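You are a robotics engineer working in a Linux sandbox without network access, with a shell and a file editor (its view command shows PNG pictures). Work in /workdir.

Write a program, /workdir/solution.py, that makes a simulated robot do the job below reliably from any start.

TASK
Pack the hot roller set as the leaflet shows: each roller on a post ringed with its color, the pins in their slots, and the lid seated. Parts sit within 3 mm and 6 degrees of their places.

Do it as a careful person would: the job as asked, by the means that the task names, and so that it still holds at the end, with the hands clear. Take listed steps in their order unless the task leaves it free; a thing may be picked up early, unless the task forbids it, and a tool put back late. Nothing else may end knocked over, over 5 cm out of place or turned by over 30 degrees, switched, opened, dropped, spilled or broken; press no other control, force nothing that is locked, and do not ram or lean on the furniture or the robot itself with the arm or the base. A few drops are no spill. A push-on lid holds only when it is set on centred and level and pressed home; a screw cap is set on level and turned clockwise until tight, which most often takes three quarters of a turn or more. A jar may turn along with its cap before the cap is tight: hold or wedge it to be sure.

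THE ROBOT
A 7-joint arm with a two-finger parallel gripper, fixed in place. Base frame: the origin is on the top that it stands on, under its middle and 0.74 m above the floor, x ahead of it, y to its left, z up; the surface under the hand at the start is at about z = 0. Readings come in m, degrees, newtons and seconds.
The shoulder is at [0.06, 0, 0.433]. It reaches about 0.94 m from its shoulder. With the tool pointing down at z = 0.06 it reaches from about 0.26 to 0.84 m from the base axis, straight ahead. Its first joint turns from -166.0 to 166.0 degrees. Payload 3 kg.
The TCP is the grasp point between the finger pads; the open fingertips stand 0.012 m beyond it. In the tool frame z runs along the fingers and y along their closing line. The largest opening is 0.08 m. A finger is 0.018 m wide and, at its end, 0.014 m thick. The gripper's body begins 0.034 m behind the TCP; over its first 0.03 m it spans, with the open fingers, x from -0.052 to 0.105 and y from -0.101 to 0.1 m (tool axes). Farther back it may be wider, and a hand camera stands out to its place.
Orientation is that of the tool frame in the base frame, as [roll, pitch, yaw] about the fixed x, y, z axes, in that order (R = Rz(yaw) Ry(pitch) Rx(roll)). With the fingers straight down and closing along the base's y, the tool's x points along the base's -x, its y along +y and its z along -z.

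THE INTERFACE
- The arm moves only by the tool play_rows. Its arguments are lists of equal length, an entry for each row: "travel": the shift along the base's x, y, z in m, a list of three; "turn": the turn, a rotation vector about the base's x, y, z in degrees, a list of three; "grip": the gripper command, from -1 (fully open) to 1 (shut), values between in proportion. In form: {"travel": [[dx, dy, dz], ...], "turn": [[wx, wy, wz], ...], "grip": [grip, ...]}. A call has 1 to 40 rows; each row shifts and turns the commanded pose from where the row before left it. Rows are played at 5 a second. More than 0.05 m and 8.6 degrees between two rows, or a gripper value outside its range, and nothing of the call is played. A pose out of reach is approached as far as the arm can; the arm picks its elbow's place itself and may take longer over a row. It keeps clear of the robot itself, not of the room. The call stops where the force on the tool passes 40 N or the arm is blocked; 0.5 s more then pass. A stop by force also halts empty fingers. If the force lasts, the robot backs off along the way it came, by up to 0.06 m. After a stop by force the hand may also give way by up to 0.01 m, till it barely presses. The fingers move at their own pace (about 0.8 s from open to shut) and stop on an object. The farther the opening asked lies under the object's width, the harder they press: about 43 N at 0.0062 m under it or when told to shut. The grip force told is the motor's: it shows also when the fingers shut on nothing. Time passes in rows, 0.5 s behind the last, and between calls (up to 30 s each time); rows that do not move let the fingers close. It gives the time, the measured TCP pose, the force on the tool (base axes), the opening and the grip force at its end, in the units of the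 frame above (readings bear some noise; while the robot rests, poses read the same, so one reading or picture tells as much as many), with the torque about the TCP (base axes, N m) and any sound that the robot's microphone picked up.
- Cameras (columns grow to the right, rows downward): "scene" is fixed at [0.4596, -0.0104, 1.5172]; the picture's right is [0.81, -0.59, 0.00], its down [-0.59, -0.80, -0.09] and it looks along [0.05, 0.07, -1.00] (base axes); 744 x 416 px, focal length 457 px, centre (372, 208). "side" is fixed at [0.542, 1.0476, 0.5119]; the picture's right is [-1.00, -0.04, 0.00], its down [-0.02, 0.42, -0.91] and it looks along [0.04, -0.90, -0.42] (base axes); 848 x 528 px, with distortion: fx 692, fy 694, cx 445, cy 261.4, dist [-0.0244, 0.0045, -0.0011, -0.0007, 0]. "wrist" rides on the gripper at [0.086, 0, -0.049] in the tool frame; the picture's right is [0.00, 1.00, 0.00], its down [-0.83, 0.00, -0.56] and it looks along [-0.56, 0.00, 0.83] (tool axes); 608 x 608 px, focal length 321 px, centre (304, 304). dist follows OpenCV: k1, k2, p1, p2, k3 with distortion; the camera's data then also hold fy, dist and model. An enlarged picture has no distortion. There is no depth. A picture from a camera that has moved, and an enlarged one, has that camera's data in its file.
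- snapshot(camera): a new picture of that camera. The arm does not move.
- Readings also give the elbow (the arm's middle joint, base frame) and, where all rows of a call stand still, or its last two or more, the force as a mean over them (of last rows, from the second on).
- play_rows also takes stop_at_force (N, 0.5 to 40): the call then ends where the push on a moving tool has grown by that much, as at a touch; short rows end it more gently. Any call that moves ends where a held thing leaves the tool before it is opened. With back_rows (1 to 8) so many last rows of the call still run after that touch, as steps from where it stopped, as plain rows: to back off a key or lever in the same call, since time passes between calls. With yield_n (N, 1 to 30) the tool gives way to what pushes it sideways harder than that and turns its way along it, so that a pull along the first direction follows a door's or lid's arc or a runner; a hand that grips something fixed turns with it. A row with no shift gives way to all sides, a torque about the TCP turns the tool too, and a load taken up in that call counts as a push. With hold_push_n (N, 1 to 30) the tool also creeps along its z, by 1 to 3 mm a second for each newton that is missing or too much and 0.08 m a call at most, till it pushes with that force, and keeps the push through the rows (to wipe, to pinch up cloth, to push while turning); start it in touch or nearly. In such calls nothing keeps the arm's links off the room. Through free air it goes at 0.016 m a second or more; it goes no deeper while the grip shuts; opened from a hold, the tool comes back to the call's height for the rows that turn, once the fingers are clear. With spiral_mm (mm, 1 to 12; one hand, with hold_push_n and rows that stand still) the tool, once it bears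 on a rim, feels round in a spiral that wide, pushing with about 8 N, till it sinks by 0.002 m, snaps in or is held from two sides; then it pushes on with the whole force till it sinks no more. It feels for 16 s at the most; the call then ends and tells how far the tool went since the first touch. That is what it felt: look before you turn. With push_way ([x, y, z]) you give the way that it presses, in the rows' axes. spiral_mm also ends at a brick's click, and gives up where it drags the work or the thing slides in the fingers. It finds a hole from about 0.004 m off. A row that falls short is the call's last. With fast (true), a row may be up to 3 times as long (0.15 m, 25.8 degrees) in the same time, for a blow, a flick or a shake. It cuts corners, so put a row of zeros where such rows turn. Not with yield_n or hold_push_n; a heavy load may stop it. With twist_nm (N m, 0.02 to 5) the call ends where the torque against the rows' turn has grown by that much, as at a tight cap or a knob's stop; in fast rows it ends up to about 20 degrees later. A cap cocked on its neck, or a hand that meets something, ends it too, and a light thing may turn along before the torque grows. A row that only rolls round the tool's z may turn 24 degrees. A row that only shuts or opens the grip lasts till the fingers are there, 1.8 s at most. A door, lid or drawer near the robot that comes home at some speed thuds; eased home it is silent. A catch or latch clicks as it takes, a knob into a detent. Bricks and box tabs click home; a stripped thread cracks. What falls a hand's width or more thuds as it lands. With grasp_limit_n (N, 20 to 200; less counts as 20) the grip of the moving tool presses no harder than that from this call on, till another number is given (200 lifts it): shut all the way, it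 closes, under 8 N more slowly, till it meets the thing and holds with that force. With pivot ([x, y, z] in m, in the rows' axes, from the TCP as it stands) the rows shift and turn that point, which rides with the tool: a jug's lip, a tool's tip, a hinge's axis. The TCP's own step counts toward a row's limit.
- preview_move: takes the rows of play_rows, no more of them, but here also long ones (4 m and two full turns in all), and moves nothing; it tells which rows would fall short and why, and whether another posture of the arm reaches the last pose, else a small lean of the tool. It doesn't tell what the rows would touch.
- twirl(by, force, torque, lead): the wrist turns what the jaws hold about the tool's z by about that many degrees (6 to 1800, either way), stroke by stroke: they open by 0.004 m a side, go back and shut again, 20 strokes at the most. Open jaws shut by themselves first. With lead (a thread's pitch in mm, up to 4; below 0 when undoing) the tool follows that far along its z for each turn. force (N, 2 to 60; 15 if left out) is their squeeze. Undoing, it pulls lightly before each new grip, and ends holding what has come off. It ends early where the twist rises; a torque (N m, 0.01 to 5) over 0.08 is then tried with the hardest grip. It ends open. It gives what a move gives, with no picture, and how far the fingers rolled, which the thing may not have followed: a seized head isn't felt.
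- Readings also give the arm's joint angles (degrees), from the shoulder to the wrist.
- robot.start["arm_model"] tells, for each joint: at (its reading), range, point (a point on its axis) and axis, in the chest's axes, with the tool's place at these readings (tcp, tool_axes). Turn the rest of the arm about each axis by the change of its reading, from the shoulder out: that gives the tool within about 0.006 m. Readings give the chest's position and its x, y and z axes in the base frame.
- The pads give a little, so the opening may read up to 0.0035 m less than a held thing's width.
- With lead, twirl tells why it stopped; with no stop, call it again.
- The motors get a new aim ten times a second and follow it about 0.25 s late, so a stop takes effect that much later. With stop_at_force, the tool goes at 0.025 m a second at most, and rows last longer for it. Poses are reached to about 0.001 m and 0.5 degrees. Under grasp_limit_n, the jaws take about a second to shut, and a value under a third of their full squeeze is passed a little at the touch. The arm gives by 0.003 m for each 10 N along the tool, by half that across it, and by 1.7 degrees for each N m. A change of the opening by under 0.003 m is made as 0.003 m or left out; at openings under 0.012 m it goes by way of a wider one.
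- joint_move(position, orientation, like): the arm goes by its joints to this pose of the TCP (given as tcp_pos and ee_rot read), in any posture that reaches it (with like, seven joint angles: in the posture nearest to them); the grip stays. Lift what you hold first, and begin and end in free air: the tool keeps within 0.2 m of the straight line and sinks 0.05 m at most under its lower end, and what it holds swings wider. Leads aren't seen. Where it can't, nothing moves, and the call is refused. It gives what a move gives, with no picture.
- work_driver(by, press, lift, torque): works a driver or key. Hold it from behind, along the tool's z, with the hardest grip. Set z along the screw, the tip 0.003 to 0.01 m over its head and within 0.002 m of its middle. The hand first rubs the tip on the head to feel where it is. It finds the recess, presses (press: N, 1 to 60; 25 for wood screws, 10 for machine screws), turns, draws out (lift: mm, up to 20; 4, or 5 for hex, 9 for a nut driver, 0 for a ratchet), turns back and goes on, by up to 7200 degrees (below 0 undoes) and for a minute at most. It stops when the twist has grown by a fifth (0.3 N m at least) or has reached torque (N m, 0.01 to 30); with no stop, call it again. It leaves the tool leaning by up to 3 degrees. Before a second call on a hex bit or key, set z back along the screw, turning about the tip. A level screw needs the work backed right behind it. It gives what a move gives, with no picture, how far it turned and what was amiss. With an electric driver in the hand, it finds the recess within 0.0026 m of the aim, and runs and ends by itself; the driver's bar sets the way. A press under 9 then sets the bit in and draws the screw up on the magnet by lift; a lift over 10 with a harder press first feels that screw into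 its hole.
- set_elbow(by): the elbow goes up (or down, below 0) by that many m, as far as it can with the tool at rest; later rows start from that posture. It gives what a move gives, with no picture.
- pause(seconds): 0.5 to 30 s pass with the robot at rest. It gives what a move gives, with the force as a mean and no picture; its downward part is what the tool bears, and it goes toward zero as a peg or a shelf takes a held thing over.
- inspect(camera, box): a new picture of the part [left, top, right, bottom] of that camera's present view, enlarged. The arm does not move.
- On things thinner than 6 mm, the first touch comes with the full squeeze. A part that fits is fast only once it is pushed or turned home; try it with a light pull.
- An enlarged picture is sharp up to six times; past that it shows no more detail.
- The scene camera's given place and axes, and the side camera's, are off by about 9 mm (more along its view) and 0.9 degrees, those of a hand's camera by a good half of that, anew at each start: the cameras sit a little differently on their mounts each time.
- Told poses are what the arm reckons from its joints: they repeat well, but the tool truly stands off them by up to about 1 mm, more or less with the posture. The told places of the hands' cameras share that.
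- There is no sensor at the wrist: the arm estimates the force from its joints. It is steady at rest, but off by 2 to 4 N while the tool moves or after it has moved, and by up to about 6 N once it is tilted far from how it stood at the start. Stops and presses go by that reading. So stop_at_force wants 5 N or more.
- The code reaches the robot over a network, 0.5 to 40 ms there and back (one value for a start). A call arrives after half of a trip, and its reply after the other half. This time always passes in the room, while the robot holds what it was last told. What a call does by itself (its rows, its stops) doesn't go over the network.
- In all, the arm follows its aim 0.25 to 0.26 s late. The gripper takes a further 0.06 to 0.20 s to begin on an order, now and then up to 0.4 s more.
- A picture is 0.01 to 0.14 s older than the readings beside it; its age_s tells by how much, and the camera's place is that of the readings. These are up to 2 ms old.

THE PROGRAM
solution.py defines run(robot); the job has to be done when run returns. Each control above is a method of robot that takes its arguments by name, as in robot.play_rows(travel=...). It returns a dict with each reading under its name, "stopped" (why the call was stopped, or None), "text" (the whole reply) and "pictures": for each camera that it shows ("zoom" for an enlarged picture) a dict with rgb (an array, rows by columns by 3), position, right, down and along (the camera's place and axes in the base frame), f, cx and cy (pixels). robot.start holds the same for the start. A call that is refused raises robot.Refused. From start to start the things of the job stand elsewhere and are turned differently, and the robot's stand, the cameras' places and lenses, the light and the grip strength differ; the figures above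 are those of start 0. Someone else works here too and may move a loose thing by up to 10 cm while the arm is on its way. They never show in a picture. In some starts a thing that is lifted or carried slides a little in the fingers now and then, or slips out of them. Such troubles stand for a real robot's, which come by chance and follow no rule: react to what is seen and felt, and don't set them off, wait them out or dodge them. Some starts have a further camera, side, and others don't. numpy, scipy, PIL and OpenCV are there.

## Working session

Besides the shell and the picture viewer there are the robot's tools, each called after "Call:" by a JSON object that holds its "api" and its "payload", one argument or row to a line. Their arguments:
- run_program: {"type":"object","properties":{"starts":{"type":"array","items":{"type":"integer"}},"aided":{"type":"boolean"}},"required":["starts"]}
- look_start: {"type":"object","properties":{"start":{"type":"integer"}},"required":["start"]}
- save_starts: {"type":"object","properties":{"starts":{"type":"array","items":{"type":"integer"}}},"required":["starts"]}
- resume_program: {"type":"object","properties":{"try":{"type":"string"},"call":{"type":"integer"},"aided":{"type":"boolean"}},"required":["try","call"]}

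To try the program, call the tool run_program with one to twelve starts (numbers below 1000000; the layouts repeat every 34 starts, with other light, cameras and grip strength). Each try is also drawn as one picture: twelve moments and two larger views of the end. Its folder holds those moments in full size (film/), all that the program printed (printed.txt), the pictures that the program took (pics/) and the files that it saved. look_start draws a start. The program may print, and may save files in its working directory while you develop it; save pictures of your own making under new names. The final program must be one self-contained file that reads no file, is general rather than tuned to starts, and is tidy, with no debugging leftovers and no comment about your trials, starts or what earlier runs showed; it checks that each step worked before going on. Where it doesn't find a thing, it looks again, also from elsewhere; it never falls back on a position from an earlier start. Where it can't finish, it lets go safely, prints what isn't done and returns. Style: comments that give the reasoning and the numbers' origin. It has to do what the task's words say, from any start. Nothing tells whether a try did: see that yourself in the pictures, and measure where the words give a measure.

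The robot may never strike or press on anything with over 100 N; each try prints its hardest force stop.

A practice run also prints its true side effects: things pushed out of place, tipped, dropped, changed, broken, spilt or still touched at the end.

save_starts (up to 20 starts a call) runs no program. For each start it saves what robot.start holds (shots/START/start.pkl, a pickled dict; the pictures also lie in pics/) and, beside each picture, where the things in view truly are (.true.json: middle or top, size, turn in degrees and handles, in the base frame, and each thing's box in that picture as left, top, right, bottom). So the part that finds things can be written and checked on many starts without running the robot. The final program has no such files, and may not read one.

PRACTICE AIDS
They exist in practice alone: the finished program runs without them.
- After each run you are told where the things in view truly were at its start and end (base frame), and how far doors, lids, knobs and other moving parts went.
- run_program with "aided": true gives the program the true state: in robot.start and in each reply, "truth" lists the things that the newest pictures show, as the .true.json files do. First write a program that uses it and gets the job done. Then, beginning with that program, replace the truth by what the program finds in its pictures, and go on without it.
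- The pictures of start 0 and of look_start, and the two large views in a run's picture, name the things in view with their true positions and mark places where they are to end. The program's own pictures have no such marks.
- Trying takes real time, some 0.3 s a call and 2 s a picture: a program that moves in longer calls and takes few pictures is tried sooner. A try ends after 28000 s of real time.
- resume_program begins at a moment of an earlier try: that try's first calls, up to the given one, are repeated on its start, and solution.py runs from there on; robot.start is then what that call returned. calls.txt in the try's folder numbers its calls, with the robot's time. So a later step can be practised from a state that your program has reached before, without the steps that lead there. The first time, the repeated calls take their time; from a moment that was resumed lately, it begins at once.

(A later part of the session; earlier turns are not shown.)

```bash
cd /workdir && ls && wc -l src/*.py && cat build.sh && cat src/a_geometry.py src/b_vision.py
```

```text
ba.py
ba2.py
ba3.py
build.sh
dbg.py
exp1.py
geo.py
ld.py
leaf.pkl
lib0.py
mont.py
pics
plantest.py
pt.sh
rep.py
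runs
shots
solution.py
src
src_v1
start0
summ.py
t1.py
t2.py
t3.py
t4.py
t5.py
t6.py
t7.py
t8.py
t9.py
t9b.py
  202 src/a_geometry.py
  461 src/b_vision.py
  210 src/c_world.py
  203 src/d_motion.py
  291 src/e_plan.py
  401 src/f_job.py
 1768 total
cat src/[a-z]_*.py > solution.py
if [ "$1" = dbg ]; then cat dbg.py >> solution.py; fi
"""Packs the hot roller set in the leaflet's order: jumbo, large and small rollers, pins, lid.

Everything is found with the wrist camera. A sweep over the table gives the layout; the heater,
whose shape is known, then serves to calibrate the camera's mount. Each part is looked at again
just before it is gripped, and its seat just before it is lowered. It goes down under a force
limit and is checked in a last picture. A part that gets away is sought, measured from several
sides and taken up as it lies. Lengths are in m, angles in degrees, poses are 4 x 4 matrices.
"""
import contextlib
import itertools
from dataclasses import dataclass

import cv2
import numpy as np
from scipy.ndimage import gaussian_filter, gaussian_filter1d
from scipy.optimize import least_squares
from scipy.spatial.distance import cdist
from scipy.spatial.transform import Rotation

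# ---------------------------------------------------------------------------------------------
# The kit, as measured in close pictures from several sides. A thing's origin is the middle of
# its foot, with z up and x along its longer side.

ROLLER_RADIUS = {'jumbo': 0.020, 'large': 0.0165, 'small': 0.013}
ROLLER_HEIGHT = 0.062
DOT_RADIUS = 0.0035                          # the white dot on a roller's closed end

PIN_HEIGHT = 0.062
PIN_HEAD = ((-0.0115, 0.0115), (-0.003, 0.003), (0.046, 0.062))     # x, y and z spans
PIN_LEGS = (-0.01, 0.01)                     # x of its two wires
PIN_LEAN = 0.0045                            # a slot's play lets the head lean so far either way
PIN_IN_RACK = 0.004                          # height of a pin's tips while it stands in the rack
RACK = ((-0.02, 0.02), (-0.077, 0.077), (0.0, 0.03))

LID = ((-0.146, 0.146), (-0.0728, 0.0728), (0.0, 0.0805))
LID_HANDLE = ((-0.0343, 0.0343), (-0.0075, 0.0075), (0.082, 0.1003))

HEATER_BASE = ((-0.155, 0.155), (-0.08, 0.08), (0.0, 0.039))        # the lid rests on this
DECK = ((-0.141, 0.141), (-0.068, 0.068), (0.039, 0.046))         # and fits round this
PIN_BLOCK = ((0.0954, 0.1316), (-0.0582, 0.0582), (0.046, 0.072))
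POST_TOP = 0.092
POST_TIP_RADIUS = {'jumbo': 0.0066, 'large': 0.0046, 'small': 0.0026}
# Where the parts' origins belong, in the heater's frame and in the leaflet's order.
SEATS = ([('jumbo', (-0.1098 + 0.0551 * i, 0.0321, 0.046)) for i in range(4)]
         + [('large', (-0.1138 + 0.047 * i, -0.035, 0.046)) for i in range(3)]
         + [('small', (0.0244 + 0.041 * i, -0.035, 0.046)) for i in range(2)]
         + [('pin', (0.1135, 0.024 * i, 0.049)) for i in range(-2, 3)]
         + [('lid', (0.0, 0.0, 0.039))])
KINDS = list(dict.fromkeys(kind for kind, _ in SEATS))

# An A3 sheet that leans back by 30 degrees; its x points from its foot to its back.
LEAFLET_WIDTH, LEAFLET_HEIGHT, LEAFLET_LEAN = 0.42, 0.265, np.tan(np.radians(30))

# Hue span and least saturation of each paint, once the robot's white fingers are made neutral.
PAINT = {'jumbo': (262, 295, 0.25), 'lid': (295, 322, 0.25), 'large': (322, 360, 0.25),
         'small': (165, 195, 0.45), 'pin': (42, 62, 0.65)}
# Sums of red, green and blue that fall off at the edge of a paint, whatever lies behind it.
CONTRAST = {'jumbo': (0.4, -1, 0.6), 'lid': (0.6, -1, 0.4), 'large': (1, -0.9, -0.1),
            'small': (-1, 0.55, 0.45), 'pin': (0.5, 0.5, -1), 'paper': (1, 0, -0.7),
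            'bright': (0.33, 0.33, 0.33), 'dark': (-0.33, -0.33, -0.33)}

# ---------------------------------------------------------------------------------------------
# The robot, from its data sheet, its arm model and pictures of it. The hand's frame is the
# tool's, turned so that z points up the fingers and x the way the camera looks.

TOOL_TO_HAND = np.diag([-1.0, 1.0, -1.0])
SHOULDER = np.array([0.06, 0.0, 0.433])
WRIST_HEIGHT, WRIST_OFFSET = 0.207, 0.088    # from the TCP to joint 6: up the hand, then across
UPPER_ARM, FOREARM = 0.3266, 0.3928
LINK_RADIUS, FOREARM_BEND = 0.065, 0.06      # the forearm meets the wrist from its left side
MAX_GAP = 0.08
PLATE = ((-0.20, 0.16), (-0.14, 0.23), (0.07, 0.10))                # the arm is bolted to this
FINGER = (((-0.009, 0.009), (0.0, 0.014), (-0.012, 0.006)),         # y counts from the pad
          ((-0.010, 0.010), (0.0, 0.017), (0.006, 0.010)),
          ((-0.010, 0.010), (0.0, 0.0215), (0.010, 0.016)),
          ((-0.011, 0.011), (0.0, 0.027), (0.016, 0.034)))
HAND_BODY = (((-0.024, 0.024), (-0.102, 0.102), (0.034, 0.05)),
             ((-0.032, 0.032), (-0.102, 0.102), (0.05, 0.107)),
             ((0.0, 0.052), (-0.016, 0.016), (0.04, 0.085)),        # connector
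             ((-0.114, -0.075), (-0.015, 0.015), (0.046, 0.085)),   # camera
             ((-0.10, 0.0), (-0.012, 0.012), (0.065, 0.10)),        # its bracket
             ((-0.05, 0.05), (-0.09, 0.09), (0.107, 0.15)),
             ((-0.05, 0.05), (-0.05, 0.05), (0.15, 0.28)))


# ---------------------------------------------------------------------------------------------
# Geometry

def pose(position=(0, 0, 0), yaw=0.0, tilt=0.0, roll=0.0):
    frame = np.eye(4)
    frame[:3, :3] = Rotation.from_euler('ZYX', [yaw, tilt, roll], degrees=True).as_matrix()
    frame[:3, 3] = position
    return frame


def nudge(change):
    """The pose for a shift and a rotation vector (radians), six numbers in all."""
    frame = np.eye(4)
    frame[:3, :3] = cv2.Rodrigues(np.array(change[3:], float))[0]
    frame[:3, 3] = change[:3]
    return frame


def apply(frame, points):
    return np.asarray(points, float) @ frame[:3, :3].T + frame[:3, 3]


def local(frame, points):
    return (np.asarray(points, float) - frame[:3, 3]) @ frame[:3, :3]


def raised(frame, height):
    return pose((0, 0, height)) @ frame


def angles(frame):
    """Yaw, tilt and roll, as pose() takes them."""
    return Rotation.from_matrix(frame[:3, :3]).as_euler('ZYX', degrees=True)


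def apart(a, b):
    """Distance between two poses, seen from above."""
    return np.linalg.norm(a[:2, 3] - b[:2, 3])


def turned(a, b):
    """The angle between two poses' attitudes."""
    return np.degrees(Rotation.from_matrix(a[:3, :3].T @ b[:3, :3]).magnitude())


def polar(point):
    """Distance from the arm's base axis, and bearing."""
    x, y = point[0] - SHOULDER[0], point[1] - SHOULDER[1]
    return np.hypot(x, y), np.degrees(np.arctan2(y, x))


def cartesian(radius, bearing, z):
    turn = np.radians(bearing)
    return np.array([SHOULDER[0] + radius * np.cos(turn), SHOULDER[1] + radius * np.sin(turn), z])


def lattice(xs, ys, zs):
    return np.stack(np.meshgrid(xs, ys, zs, indexing='ij'), -1).reshape(-1, 3).astype(float)


def corners(box):
    return lattice(*box)


def box_surface(box, step):
    points = lattice(*[np.linspace(lo, hi, int((hi - lo) / step) + 2) for lo, hi in box])
    low, high = np.array(box).T
    return points[((points == low) | (points == high)).any(1)]


def circle(radius, z, count=24):
    turn = np.linspace(0, 2 * np.pi, count, endpoint=False)
    return np.c_[radius * np.cos(turn), radius * np.sin(turn), np.full(count, z)]


def box_distance(boxes, points):
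    """Distance of each point from the nearest box; below zero inside it."""
    boxes = np.asarray(boxes).reshape(-1, 3, 2)
    out = np.abs(points[:, None] - boxes.mean(2)) - np.ptp(boxes, axis=2) / 2
    return (np.linalg.norm(np.maximum(out, 0), axis=2) + np.minimum(out.max(2), 0)).min(1)


def finger_boxes(gap):
    return [(x, sorted(side * (gap / 2 + np.array(y))), z)
            for x, y, z in FINGER for side in (-1, 1)]


def leaflet_points(across, heights):
    points = lattice([0], across, heights)
    points[:, 0] = points[:, 2] * LEAFLET_LEAN
    return points


def body(kind):
    """Points whose convex hull is the painted body of a part (box edges are rounded by 2 mm)."""
    if kind in ROLLER_RADIUS:
        return np.vstack([circle(ROLLER_RADIUS[kind], z) for z in (0, ROLLER_HEIGHT)])
    box = np.array(PIN_HEAD if kind == 'pin' else LID_HANDLE)
    ball = lattice([-1, 0, 1], [-1, 0, 1], [-1, 0, 1])
    ball = 0.002 * ball / np.maximum(np.linalg.norm(ball, axis=1), 1)[:, None]
    return (corners(box + (0.002, -0.002))[:, None] + ball).reshape(-1, 3)


def standing(kind):
    """A part's pose as it stands at the origin: on the table or, for a pin, in the rack."""
    return pose((0, 0, PIN_IN_RACK if kind == 'pin' else 0))


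def lying(kind):
    """The pose of a roller or pin that lies on the table at the origin, its top toward +x."""
    return pose((-ROLLER_HEIGHT / 2, 0, ROLLER_RADIUS.get(kind, PIN_HEAD[1][1])), 0, 90) @ pose(yaw=90)


def middle(kind, frame):
    return apply(frame, body(kind).mean(0))


# ---------------------------------------------------------------------------------------------
# Pictures

class Camera:
    """What is learnt about the wrist camera during the run."""

    def __init__(self):
        self.white = np.ones(3, np.float32)
        self.mount = np.zeros(6)             # how it sits off its told pose, as nudge() takes it

    def balance(self, views):
        """Takes the white upper parts of the fingers as neutral; burnt-out pixels don't count."""
        samples = []
        for view in views:
            spots = lattice([-0.005], np.array([-1, 1]) * (view.gap / 2 + 0.018),
                            np.linspace(0.012, 0.022, 20))
            samples.append(view.sample(view.raw, apply(view.hand, spots)))
        samples = np.vstack(samples)
        white = np.median(samples[samples.max(1) <= max(250, samples.max(1).min())], axis=0)
        self.white = (white / white.mean()).astype(np.float32)


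class View:
    """One wrist picture, with the poses of the camera and of the hand."""

    def __init__(self, camera, picture, hand, gap, load=None):
        self.camera, self.hand, self.gap, self.load = camera, hand, gap, load
        self.raw = np.ascontiguousarray(np.asarray(picture['rgb'])[..., :3])
        self.focal = picture['f']
        self.centre = np.array([picture['cx'], picture['cy']]) - 0.5   # counted from pixel middles
        left, _, right = np.linalg.svd(np.array([picture[k] for k in ('right', 'down', 'along')]).T)
        self.told = pose(picture['position'])
        self.told[:3, :3] = left @ right
        self.develop()

    def develop(self):
        """Works out all that depends on the camera's calibration."""
        # The hand, and what it holds (load: points in the hand's frame), hide part of the picture.
        solids = [corners(box) for box in finger_boxes(self.gap) + [HAND_BODY[0]]]
        solids += [] if self.load is None else [self.load]
        hidden = sum(self.hull_mask(apply(self.hand, solid)) for solid in solids)
        self.clear = np.float32(cv2.dilate(hidden, np.ones((13, 13), np.uint8)) == 0)
        self.rgb = self.raw.astype(np.float32) / self.camera.white
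        # Ratios of the channels don't change with the light's strength; the 4 calms dark pixels.
        red, green, blue = np.log(cv2.GaussianBlur(self.rgb, (0, 0), 0.8) + 4).transpose(2, 0, 1)
        self.chroma = np.dstack([red - (green + blue) / 2, (green - blue) * 0.866])
        self.hue = np.degrees(np.arctan2(self.chroma[..., 1], self.chroma[..., 0])) % 360
        self.saturation = np.linalg.norm(self.chroma, axis=2)
        self.grey = self.rgb.mean(2)

    def paint(self, kind):
        low, high, least = PAINT[kind]
        return np.float32((self.hue >= low) & (self.hue < high) & (self.saturation > least))

    def frame(self, mount=None):
        return self.told @ nudge(self.camera.mount if mount is None else mount)

    def project(self, points, mount=None):
        seen = local(self.frame(mount), points)
        return seen[..., :2] / np.maximum(seen[..., 2:], 0.005) * self.focal + self.centre

    def on_plane(self, pixels, z):
        """Where the rays of these pixels meet the height z (far off if they don't)."""
        frame = self.frame()
        flat = (np.asarray(pixels, float) - self.centre) / self.focal
        rays = flat @ frame[:3, :2].T + frame[:3, 2]
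        return frame[:3, 3] + rays * (z - frame[2, 3]) / np.minimum(rays[..., 2:], -0.01)

    @staticmethod
    def read(image, pixels):
        """The image between its pixels; zero outside it."""
        pixels = np.clip(pixels, -9, 9999).astype(np.float32)
        if pixels.ndim == 2:
            return cv2.remap(image, pixels[None], None, cv2.INTER_LINEAR)[0]
        return cv2.remap(image, pixels, None, cv2.INTER_LINEAR)

    def sample(self, image, points):
        return self.read(image, self.project(points))

    def shows(self, points):
        return self.sample(self.clear, points) > 0.99

    def hull_mask(self, points):
        mask = np.zeros(self.raw.shape[:2], np.uint8)
        pixels = np.clip(self.project(points), -9999, 9999).round().astype(np.int32)
        return cv2.fillConvexPoly(mask, cv2.convexHull(pixels), 1)


class Grid:
    """A raster on a horizontal rectangle, to lay pictures flat at a chosen height."""

    def __init__(self, low, high, step):
        self.low, self.step = np.array(low[:2], float), step
        self.x, self.y = np.meshgrid(np.arange(low[0], high[0], step),
                                     np.arange(low[1], high[1], step), indexing='ij')

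    def points(self, z):
        return np.dstack([self.x, self.y, np.full_like(self.x, z)])

    def mosaic(self, views, images, z):
        """The mean of the images over the views that show each cell; zero where none does."""
        total = weight = 0
        for view, image in zip(views, images):
            pixels = view.project(self.points(z))
            total = total + view.read(image * view.clear, pixels)
            weight = weight + view.read(view.clear, pixels)
        return total / np.maximum(weight, 0.5)


TABLE_AREA = ((-0.35, -1.0), (1.05, 1.0))    # all that the arm can reach, and a little more


def best_match(views, grid, template, allowed=lambda yaw: True):
    """Tries a template at every cell and yaw; gives the best pose and its score.

    The template is a list of (images, points, weight): the images, one for each view, should be
    high at the points, which share one height.
    """
    margin = int(max(np.hypot(p[:, 0], p[:, 1]).max() for _, p, _ in template) / grid.step) + 2
    layers = [np.pad(grid.mosaic(views, images, points[0, 2]) * weight / len(points), margin)
              for images, points, weight in template]
    rows, columns = grid.x.shape
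    best = (None, -np.inf)
    for yaw in range(0, 360, 3):
        score = np.zeros((rows, columns), np.float32)
        for layer, (_, points, _) in zip(layers, template):
< truncated lines 372-435 >
...ints[:, 2] = (DECK[2][0] if facing else DECK[2][1]) - 0.002
            edges.append((points, outward, along, contrast))
        columns = [(0.1135, y, 0.024, PIN_BLOCK[2][1]) for y in np.linspace(-0.045, 0.045, 5)]
        for seat, (kind, (x, y, z)) in enumerate(SEATS[:-1]):
            if seat in filled:
                columns.append((x, y, ROLLER_RADIUS.get(kind, 0.012) + 0.002, z + ROLLER_HEIGHT))
                if kind in ROLLER_RADIUS:
                    edges.append(circle_edge((x, y, z + ROLLER_HEIGHT), DOT_RADIUS, 'bright', 10))
            elif kind in ROLLER_RADIUS:
                columns.append((x, y, POST_TIP_RADIUS[kind] + 0.005, POST_TOP))
                edges.append(circle_edge((x, y, z), ROLLER_RADIUS[kind], kind, 24))
                edges.append(circle_edge((x, y, POST_TOP), POST_TIP_RADIUS[kind], 'bright', 8))
        shown = []
        for points, outward, along, contrast in edges:
            keep = ~behind_columns(points, eye, np.array(columns))
            along = np.broadcast_to(along, points.shape)
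            shown.append((points[keep], outward[keep], along[keep], contrast))
        return shown
    return shape


def behind_columns(points, eye, columns):
    """Which points an upright cylinder (x, y, radius, top) hides from the eye."""
    sight = (eye - points)[:, None]
    offset = columns[:, :2] - points[:, None, :2]
    rise = columns[:, 3] - points[:, 2:]
    share = (sight[..., :2] * offset).sum(2) / ((sight[..., :2] ** 2).sum(2) + 1e-9)
    share = np.clip(share, 0, np.maximum(rise / sight[..., 2], 0))
    miss = np.linalg.norm(sight[..., :2] * share[..., None] - offset, axis=2)
    return ((miss < columns[:, 2]) & (rise > 0.002)).any(1)


def find_edges(view, frame, edges, reach):
    """Looks across each edge point, up to reach pixels, for the steepest fall of its contrast.

    Gives the points that were found, their pixels and normals, and how many were in view.
    """
    points, outward, along = (np.vstack([np.broadcast_to(e[k], e[0].shape) for e in edges])
                              for k in range(3))
    weights = np.vstack([np.tile(CONTRAST[e[3]], (len(e[0]), 1)) for e in edges])
    pixels = view.project(apply(frame, points))
    tangent = view.project(apply(frame, points + 1e-3 * along)) - pixels
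    tangent /= np.linalg.norm(tangent, axis=1, keepdims=True) + 1e-12
    normal = tangent[:, ::-1] * (1, -1)
    away = view.project(apply(frame, points + 1e-3 * outward)) - pixels
    normal *= np.sign((away * normal).sum(1, keepdims=True))
    steps = np.arange(-reach - 1, reach + 1.1, 0.5)
    lines = pixels[:, None] + steps[:, None] * normal[:, None]
    colours = sum(view.read(view.rgb, lines + k * tangent[:, None]) for k in (-1, 0, 1)) / 3
    fall = -2 * gaussian_filter1d((colours * weights[:, None]).sum(2), 1.6, order=1, mode='nearest')
    peak = np.clip(fall.argmax(1), 1, len(steps) - 2)
    before, at, after = (fall[np.arange(len(peak)), peak + k] for k in (-1, 0, 1))
    offset = steps[peak] + 0.25 * (after - before) / np.maximum(2 * at - before - after, 1e-6)
    in_view = view.read(view.clear, lines).min(1) > 0.99
    # Grain makes slopes of up to about one grey level a pixel.
    found = in_view & (at > 1.2) & (fall.argmax(1) == peak)
    return points[found], (pixels + offset[:, None] * normal)[found], normal[found], in_view.sum()


def fit(views, shape, frame, freedom, reaches=(10, 6, 3, 2), calibrate=False):
    """Moves a shape from a first guess onto its edges; gives its pose and the share that agrees.

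    freedom holds how far off the guess may be (m, degrees) along and about the base's axes. With
    calibrate, the camera's mount is fitted too; the data sheet has it off by 5 mm and 0.5 degrees.
    """
    camera = views[0].camera
    spread = np.array(list(freedom) + [0.005 * calibrate] * 3 + [0.5 * calibrate] * 3, float)
    spread[[3, 4, 5, 9, 10, 11]] *= np.pi / 180
    free = np.flatnonzero(spread)
    first_mount = camera.mount
    pivot = pose(frame[:3, 3])
    carried = np.linalg.inv(pivot) @ frame

    def unpack(values):
        change = np.zeros(12)
        change[free] = values * spread[free]
        return pivot @ nudge(change[:6]) @ carried, first_mount + change[6:]

    def misses(values):
        moved, mount = unpack(values)
        return np.concatenate([((view.project(apply(moved, points), mount) - pixels) * normal).sum(1)
                               for view, (points, pixels, normal, _) in zip(views, found)])

    values = np.zeros(len(free))
    for reach in reaches:
        moved, camera.mount = unpack(values)
        found = [find_edges(view, moved, shape(view, moved), reach) for view in views]
        # Cauchy's loss lets go of points that caught some other edge.
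        values = least_squares(lambda v: np.append(misses(v), 0.3 * v), values, loss='cauchy',
                               f_scale=max(0.4, reach / 5), max_nfev=15).x
    moved, camera.mount = unpack(values)
    return moved, (np.abs(misses(values)) < 1.2).sum() / max(sum(f[3] for f in found), 20)


ON_TABLE = (0.01, 0.01, 0, 0, 0, 5)          # freedom of a thing that stands on the table
ANYHOW = (0.005, 0.005, 0.005, 5, 5, 5)


# ---------------------------------------------------------------------------------------------
# Finding the things

def table_likeness(views, heater):
    """For each view, 1 where a pixel has the table's colour, which prevails round the heater."""
    round_about = apply(heater, np.vstack([circle(radius, 0, 60) for radius in (0.19, 0.22)]))
    round_about = np.vstack([round_about, apply(heater, lattice(np.linspace(-0.15, 0.15, 30),
                                                                [-0.11, 0.11], [0]))])
    colour = np.median(np.vstack([view.sample(view.chroma, round_about[view.shows(round_about)])
                                  for view in views if view.shows(round_about).any()]), axis=0)
    return [np.float32(np.linalg.norm(view.chroma - colour, axis=2) < 0.07) for view in views]


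def find_heater(views, filled):
    """A dark deck in a white rim, with the right paint at each post; None if nothing is like it."""
    def paler(view):
        return np.clip(np.log((view.grey + 4) / (cv2.blur(view.grey, (61, 61)) + 4)), -0.5, 0.5)

    pale = [paler(view) for view in views]
    template = [(pale, lattice(np.linspace(-0.13, 0.08, 8), [-0.06, 0, 0.06], [DECK[2][1]]), -1),
                (pale, lattice(np.linspace(-0.14, 0.14, 8), [-0.076, 0.076], [DECK[2][0]]), 1),
                (pale, lattice([0.1135], np.linspace(-0.036, 0.036, 4), [PIN_BLOCK[2][1]]), 0.5)]
    for kind, radius in ROLLER_RADIUS.items():
        paint = [view.paint(kind) for view in views]
        seats = [(index, at) for index, (k, at) in enumerate(SEATS) if k == kind]
        template += [(paint, circle(0.75 * radius, ROLLER_HEIGHT * (index in filled), 4) + at,
                      0.6 / len(seats)) for index, at in seats]
    guess, score = best_match(views, Grid(*TABLE_AREA, 0.006), template)
    if score < 1.0:                          # a full match scores about 2
        return None
    return fit(views, heater_shape(filled), guess, ON_TABLE)[0]


def find_leaflet(views, heater):
    """A sheet full of print that rises from the table and faces the robot."""
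    table = table_likeness(views, heater)
    paper, ink = [], []
    for view, is_table in zip(views, table):
        paper.append((1 - is_table) * np.float32(view.saturation < 0.3))
        dent = np.log((cv2.medianBlur(view.grey.astype(np.uint8), 9) + 4.0)
                      / (cv2.GaussianBlur(view.grey, (0, 0), 0.7) + 4))
        ink.append(np.minimum(4 * cv2.blur(np.float32(dent > 0.1), (15, 15)), 1) * paper[-1])
    half = LEAFLET_WIDTH / 2
    across = np.linspace(-half + 0.012, half - 0.012, 12)
    template = [(paper, leaflet_points(across, [0.01]), 1),
                (table, lattice([-0.012], across, [0]), 1)]
    for z in (0.02, 0.05):
        template += [(paper, leaflet_points(across[[0, -1]], [z]), 0.25),
                     (table, leaflet_points([-half - 0.012, half + 0.012], [z]), 0.25)]
    for z in (0.05, 0.12, 0.19):
        template.append((ink, leaflet_points(across, [z]), 0.7))
    grid = Grid(*TABLE_AREA, 0.008)
    radius, bearing = polar((grid.x, grid.y))
    in_range = (radius > INNER) & (radius < 1.0)
    guess, score = best_match(views, grid, template,
                              lambda yaw: in_range & (np.cos(np.radians(yaw - bearing)) > 0.3))
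    edges = [(lattice([0], np.linspace(-0.2, 0.2, 30), [0]), (-1, 0, 0), (0, 1, 0), 'paper')]
    edges += [(leaflet_points([side * half], np.linspace(0.01, 0.12, 10)), (0, side, 0),
               (LEAFLET_LEAN, 0, 1), 'paper') for side in (-1, 1)]
    frame, _ = fit(views, lambda view, frame: edges, guess, ON_TABLE)
    return frame if score > 2.8 else None    # a full match scores about 4


def find_dots(view, kind, z):
    """The middles of upright rollers' tops at the height z: a pale dot in a disc of their paint."""
    paint = view.paint(kind)
    spots = view.on_plane(np.argwhere(paint[::3, ::3])[:, ::-1] * 3, z)
    spots = spots[polar(spots.T)[0] < 1.0]
    if not len(spots):
        return []
    grid = Grid(spots.min(0) - 0.02, spots.max(0) + 0.02, 0.0012)
    pixels = view.project(grid.points(z))
    distance = np.hypot(*np.mgrid[-15:16, -15:16]) * grid.step

    def mean(image, inner, outer):
        kernel = np.float32((distance >= inner) & (distance < outer))
        return cv2.filter2D(view.read(image, pixels), -1, kernel / kernel.sum())

    rim = (DOT_RADIUS + 0.003, ROLLER_RADIUS[kind] - 0.003)
    # Light and shade leave the saturation alone; the dot takes it down, even when it is blurred.
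    fade = 1 - mean(view.saturation, 0, DOT_RADIUS) / np.maximum(mean(view.saturation, *rim), 0.1)
    fade[(mean(paint, *rim) < 0.85) | (mean(view.grey, 0, DOT_RADIUS) < mean(view.grey, *rim))] = 0
    dots = []
    while fade.max() > 0.35:                 # a dot fades it by half or more, a rim by a seventh
        peak = np.unravel_index(fade.argmax(), fade.shape)
        away = np.hypot(grid.x - grid.x[peak], grid.y - grid.y[peak])
        weight = np.maximum(fade - 0.5 * fade[peak], 0)[away < 0.007]
        dots.append(np.average(grid.points(z)[away < 0.007], axis=0, weights=weight))
        fade[away < 2 * ROLLER_RADIUS[kind] - 0.004] = 0
    return dots


def blobs(paint):
    """Patches of a paint, each as (mask, middle pixel); a glint doesn't break a patch."""
    paint = cv2.morphologyEx(np.uint8(paint), cv2.MORPH_CLOSE, np.ones((5, 5), np.uint8))
    patches = []
    for contour in cv2.findContours(paint, cv2.RETR_EXTERNAL, cv2.CHAIN_APPROX_SIMPLE)[0]:
        if cv2.contourArea(contour) >= 12:
            mask = cv2.fillConvexPoly(np.zeros_like(paint), cv2.convexHull(contour), 1) > 0
            patches.append((mask, np.argwhere(mask).mean(0)[::-1]))
    return patches


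def match_blob(view, mask, point, kind):
    """The pose of a standing pin or lid whose painted body, round point, makes this patch."""
    def overlap(frame):
        hull = view.hull_mask(apply(frame, body(kind))) > 0
        return np.count_nonzero(hull & mask) / max(np.count_nonzero(hull | mask), 1)

    guess = max((pose((point[0], point[1], 0), yaw) @ standing(kind) for yaw in range(0, 180, 12)),
                key=overlap)
    if overlap(guess) < 0.5:
        return None
    frame, share = fit([view], part_shape(kind), guess, ON_TABLE, reaches=(12, 8, 5, 3, 2)
                       if kind == 'lid' else (5, 3, 2))
    return frame if overlap(frame) > 0.6 and share > 0.5 else None


def painted_share(view, kind, frame):
    """How much of a part's outline its paint fills, as far as the hand leaves it in view."""
    inside = view.hull_mask(apply(frame, body(kind))) * view.clear
    return (view.paint(kind) * inside).sum() / max(inside.sum(), 1)


def locate(views, evidence, kind, near):
    """The pose, in any attitude, at which a part fills its paint in all views; or None.

    evidence holds an image for each view: 1 on the paint, -1 off it, 0 where it may be hidden.
    """
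    evidence = [cv2.GaussianBlur(image, (0, 0), 1.5) for image in evidence]

    def support(points):
        return sum(view.sample(image, points) for view, image in zip(views, evidence)) / len(views)

    # The rays of the paint meet at the part's middle, which may lie on top of the packed rollers.
    around = np.arange(-0.08, 0.08, 0.004)
    cells = lattice(near[0] + around, near[1] + around, around + 0.082).reshape(-1, len(around), 3)
    solidity = gaussian_filter(support(cells).reshape([len(around)] * 3), 1 if kind == 'pin' else 2)
    centre = body(kind).mean(0)
    inside = np.vstack([(body(kind) - centre) * share for share in (0.9, 0.5)])
    # From there a swarm of poses closes in on the best one. A lid can only be tipped a little.
    chance, count = np.random.default_rng(0), 600
    places = np.tile(cells.reshape(-1, 3)[solidity.argmax()], (count, 1))
    turns = Rotation.from_rotvec(chance.normal(0, (0.1, 0.2, 2) if kind == 'lid' else 2, (count, 3)))
    for spread in np.geomspace(1, 0.05, 16):
        scores = support(inside @ turns.as_matrix().transpose(0, 2, 1) + places[:, None]).mean(1)
        best = np.tile(np.argsort(-scores)[:count // 15], 15)
        step = chance.normal(0, spread, (count, 6)) * (np.arange(count) >= count // 15)[:, None]
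        turns = turns[best] * Rotation.from_rotvec(step[:, 3:] * (0.05 if kind == 'lid' else 0.25))
        places = places[best] + 0.006 * step[:, :3]
    frame = nudge(np.append(places[0], turns[0].as_rotvec())) @ pose(-centre)
    if kind != 'lid':
        frame = max((frame, frame @ pose(2 * centre, roll=180)),
                    key=lambda way: sum(right_way_up(view, kind, way) for view in views))
    frame, share = fit(views, part_shape(kind), frame, ANYHOW, reaches=(8, 5, 3, 2))
    return frame if scores.max() > 0.3 and share > 0.35 else None


def right_way_up(view, kind, frame):
    """Tells a part's ends apart: high if a roller's dot or a pin's legs show where frame has them."""
    if kind == 'pin':
        legs = lattice(PIN_LEGS, [0], np.linspace(0.012, 0.04, 8))
        on, left, right = (view.sample(view.grey, apply(frame, legs + (x, 0, 0)))
                           for x in (0, -0.004, 0.004))
        stripe = np.maximum(np.minimum(on - left, on - right), np.minimum(left - on, right - on))
        return (np.maximum(stripe, 0) * view.shows(apply(frame, legs))).mean()
    dot, rim = (apply(frame, circle(radius, ROLLER_HEIGHT, 12))
                for radius in (DOT_RADIUS / 2, ROLLER_RADIUS[kind] - 0.003))
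    sight = view.frame()[:3, 3] - dot[0]
    facing = max(sight @ frame[:3, 2] / np.linalg.norm(sight) - 0.2, 0) * view.shows(dot).all()
    pale, paint = (view.sample(view.grey, points).mean() + 4 for points in (dot, rim))
    return facing * np.log(pale / paint)     # the open end's bore is darker than the paint
```

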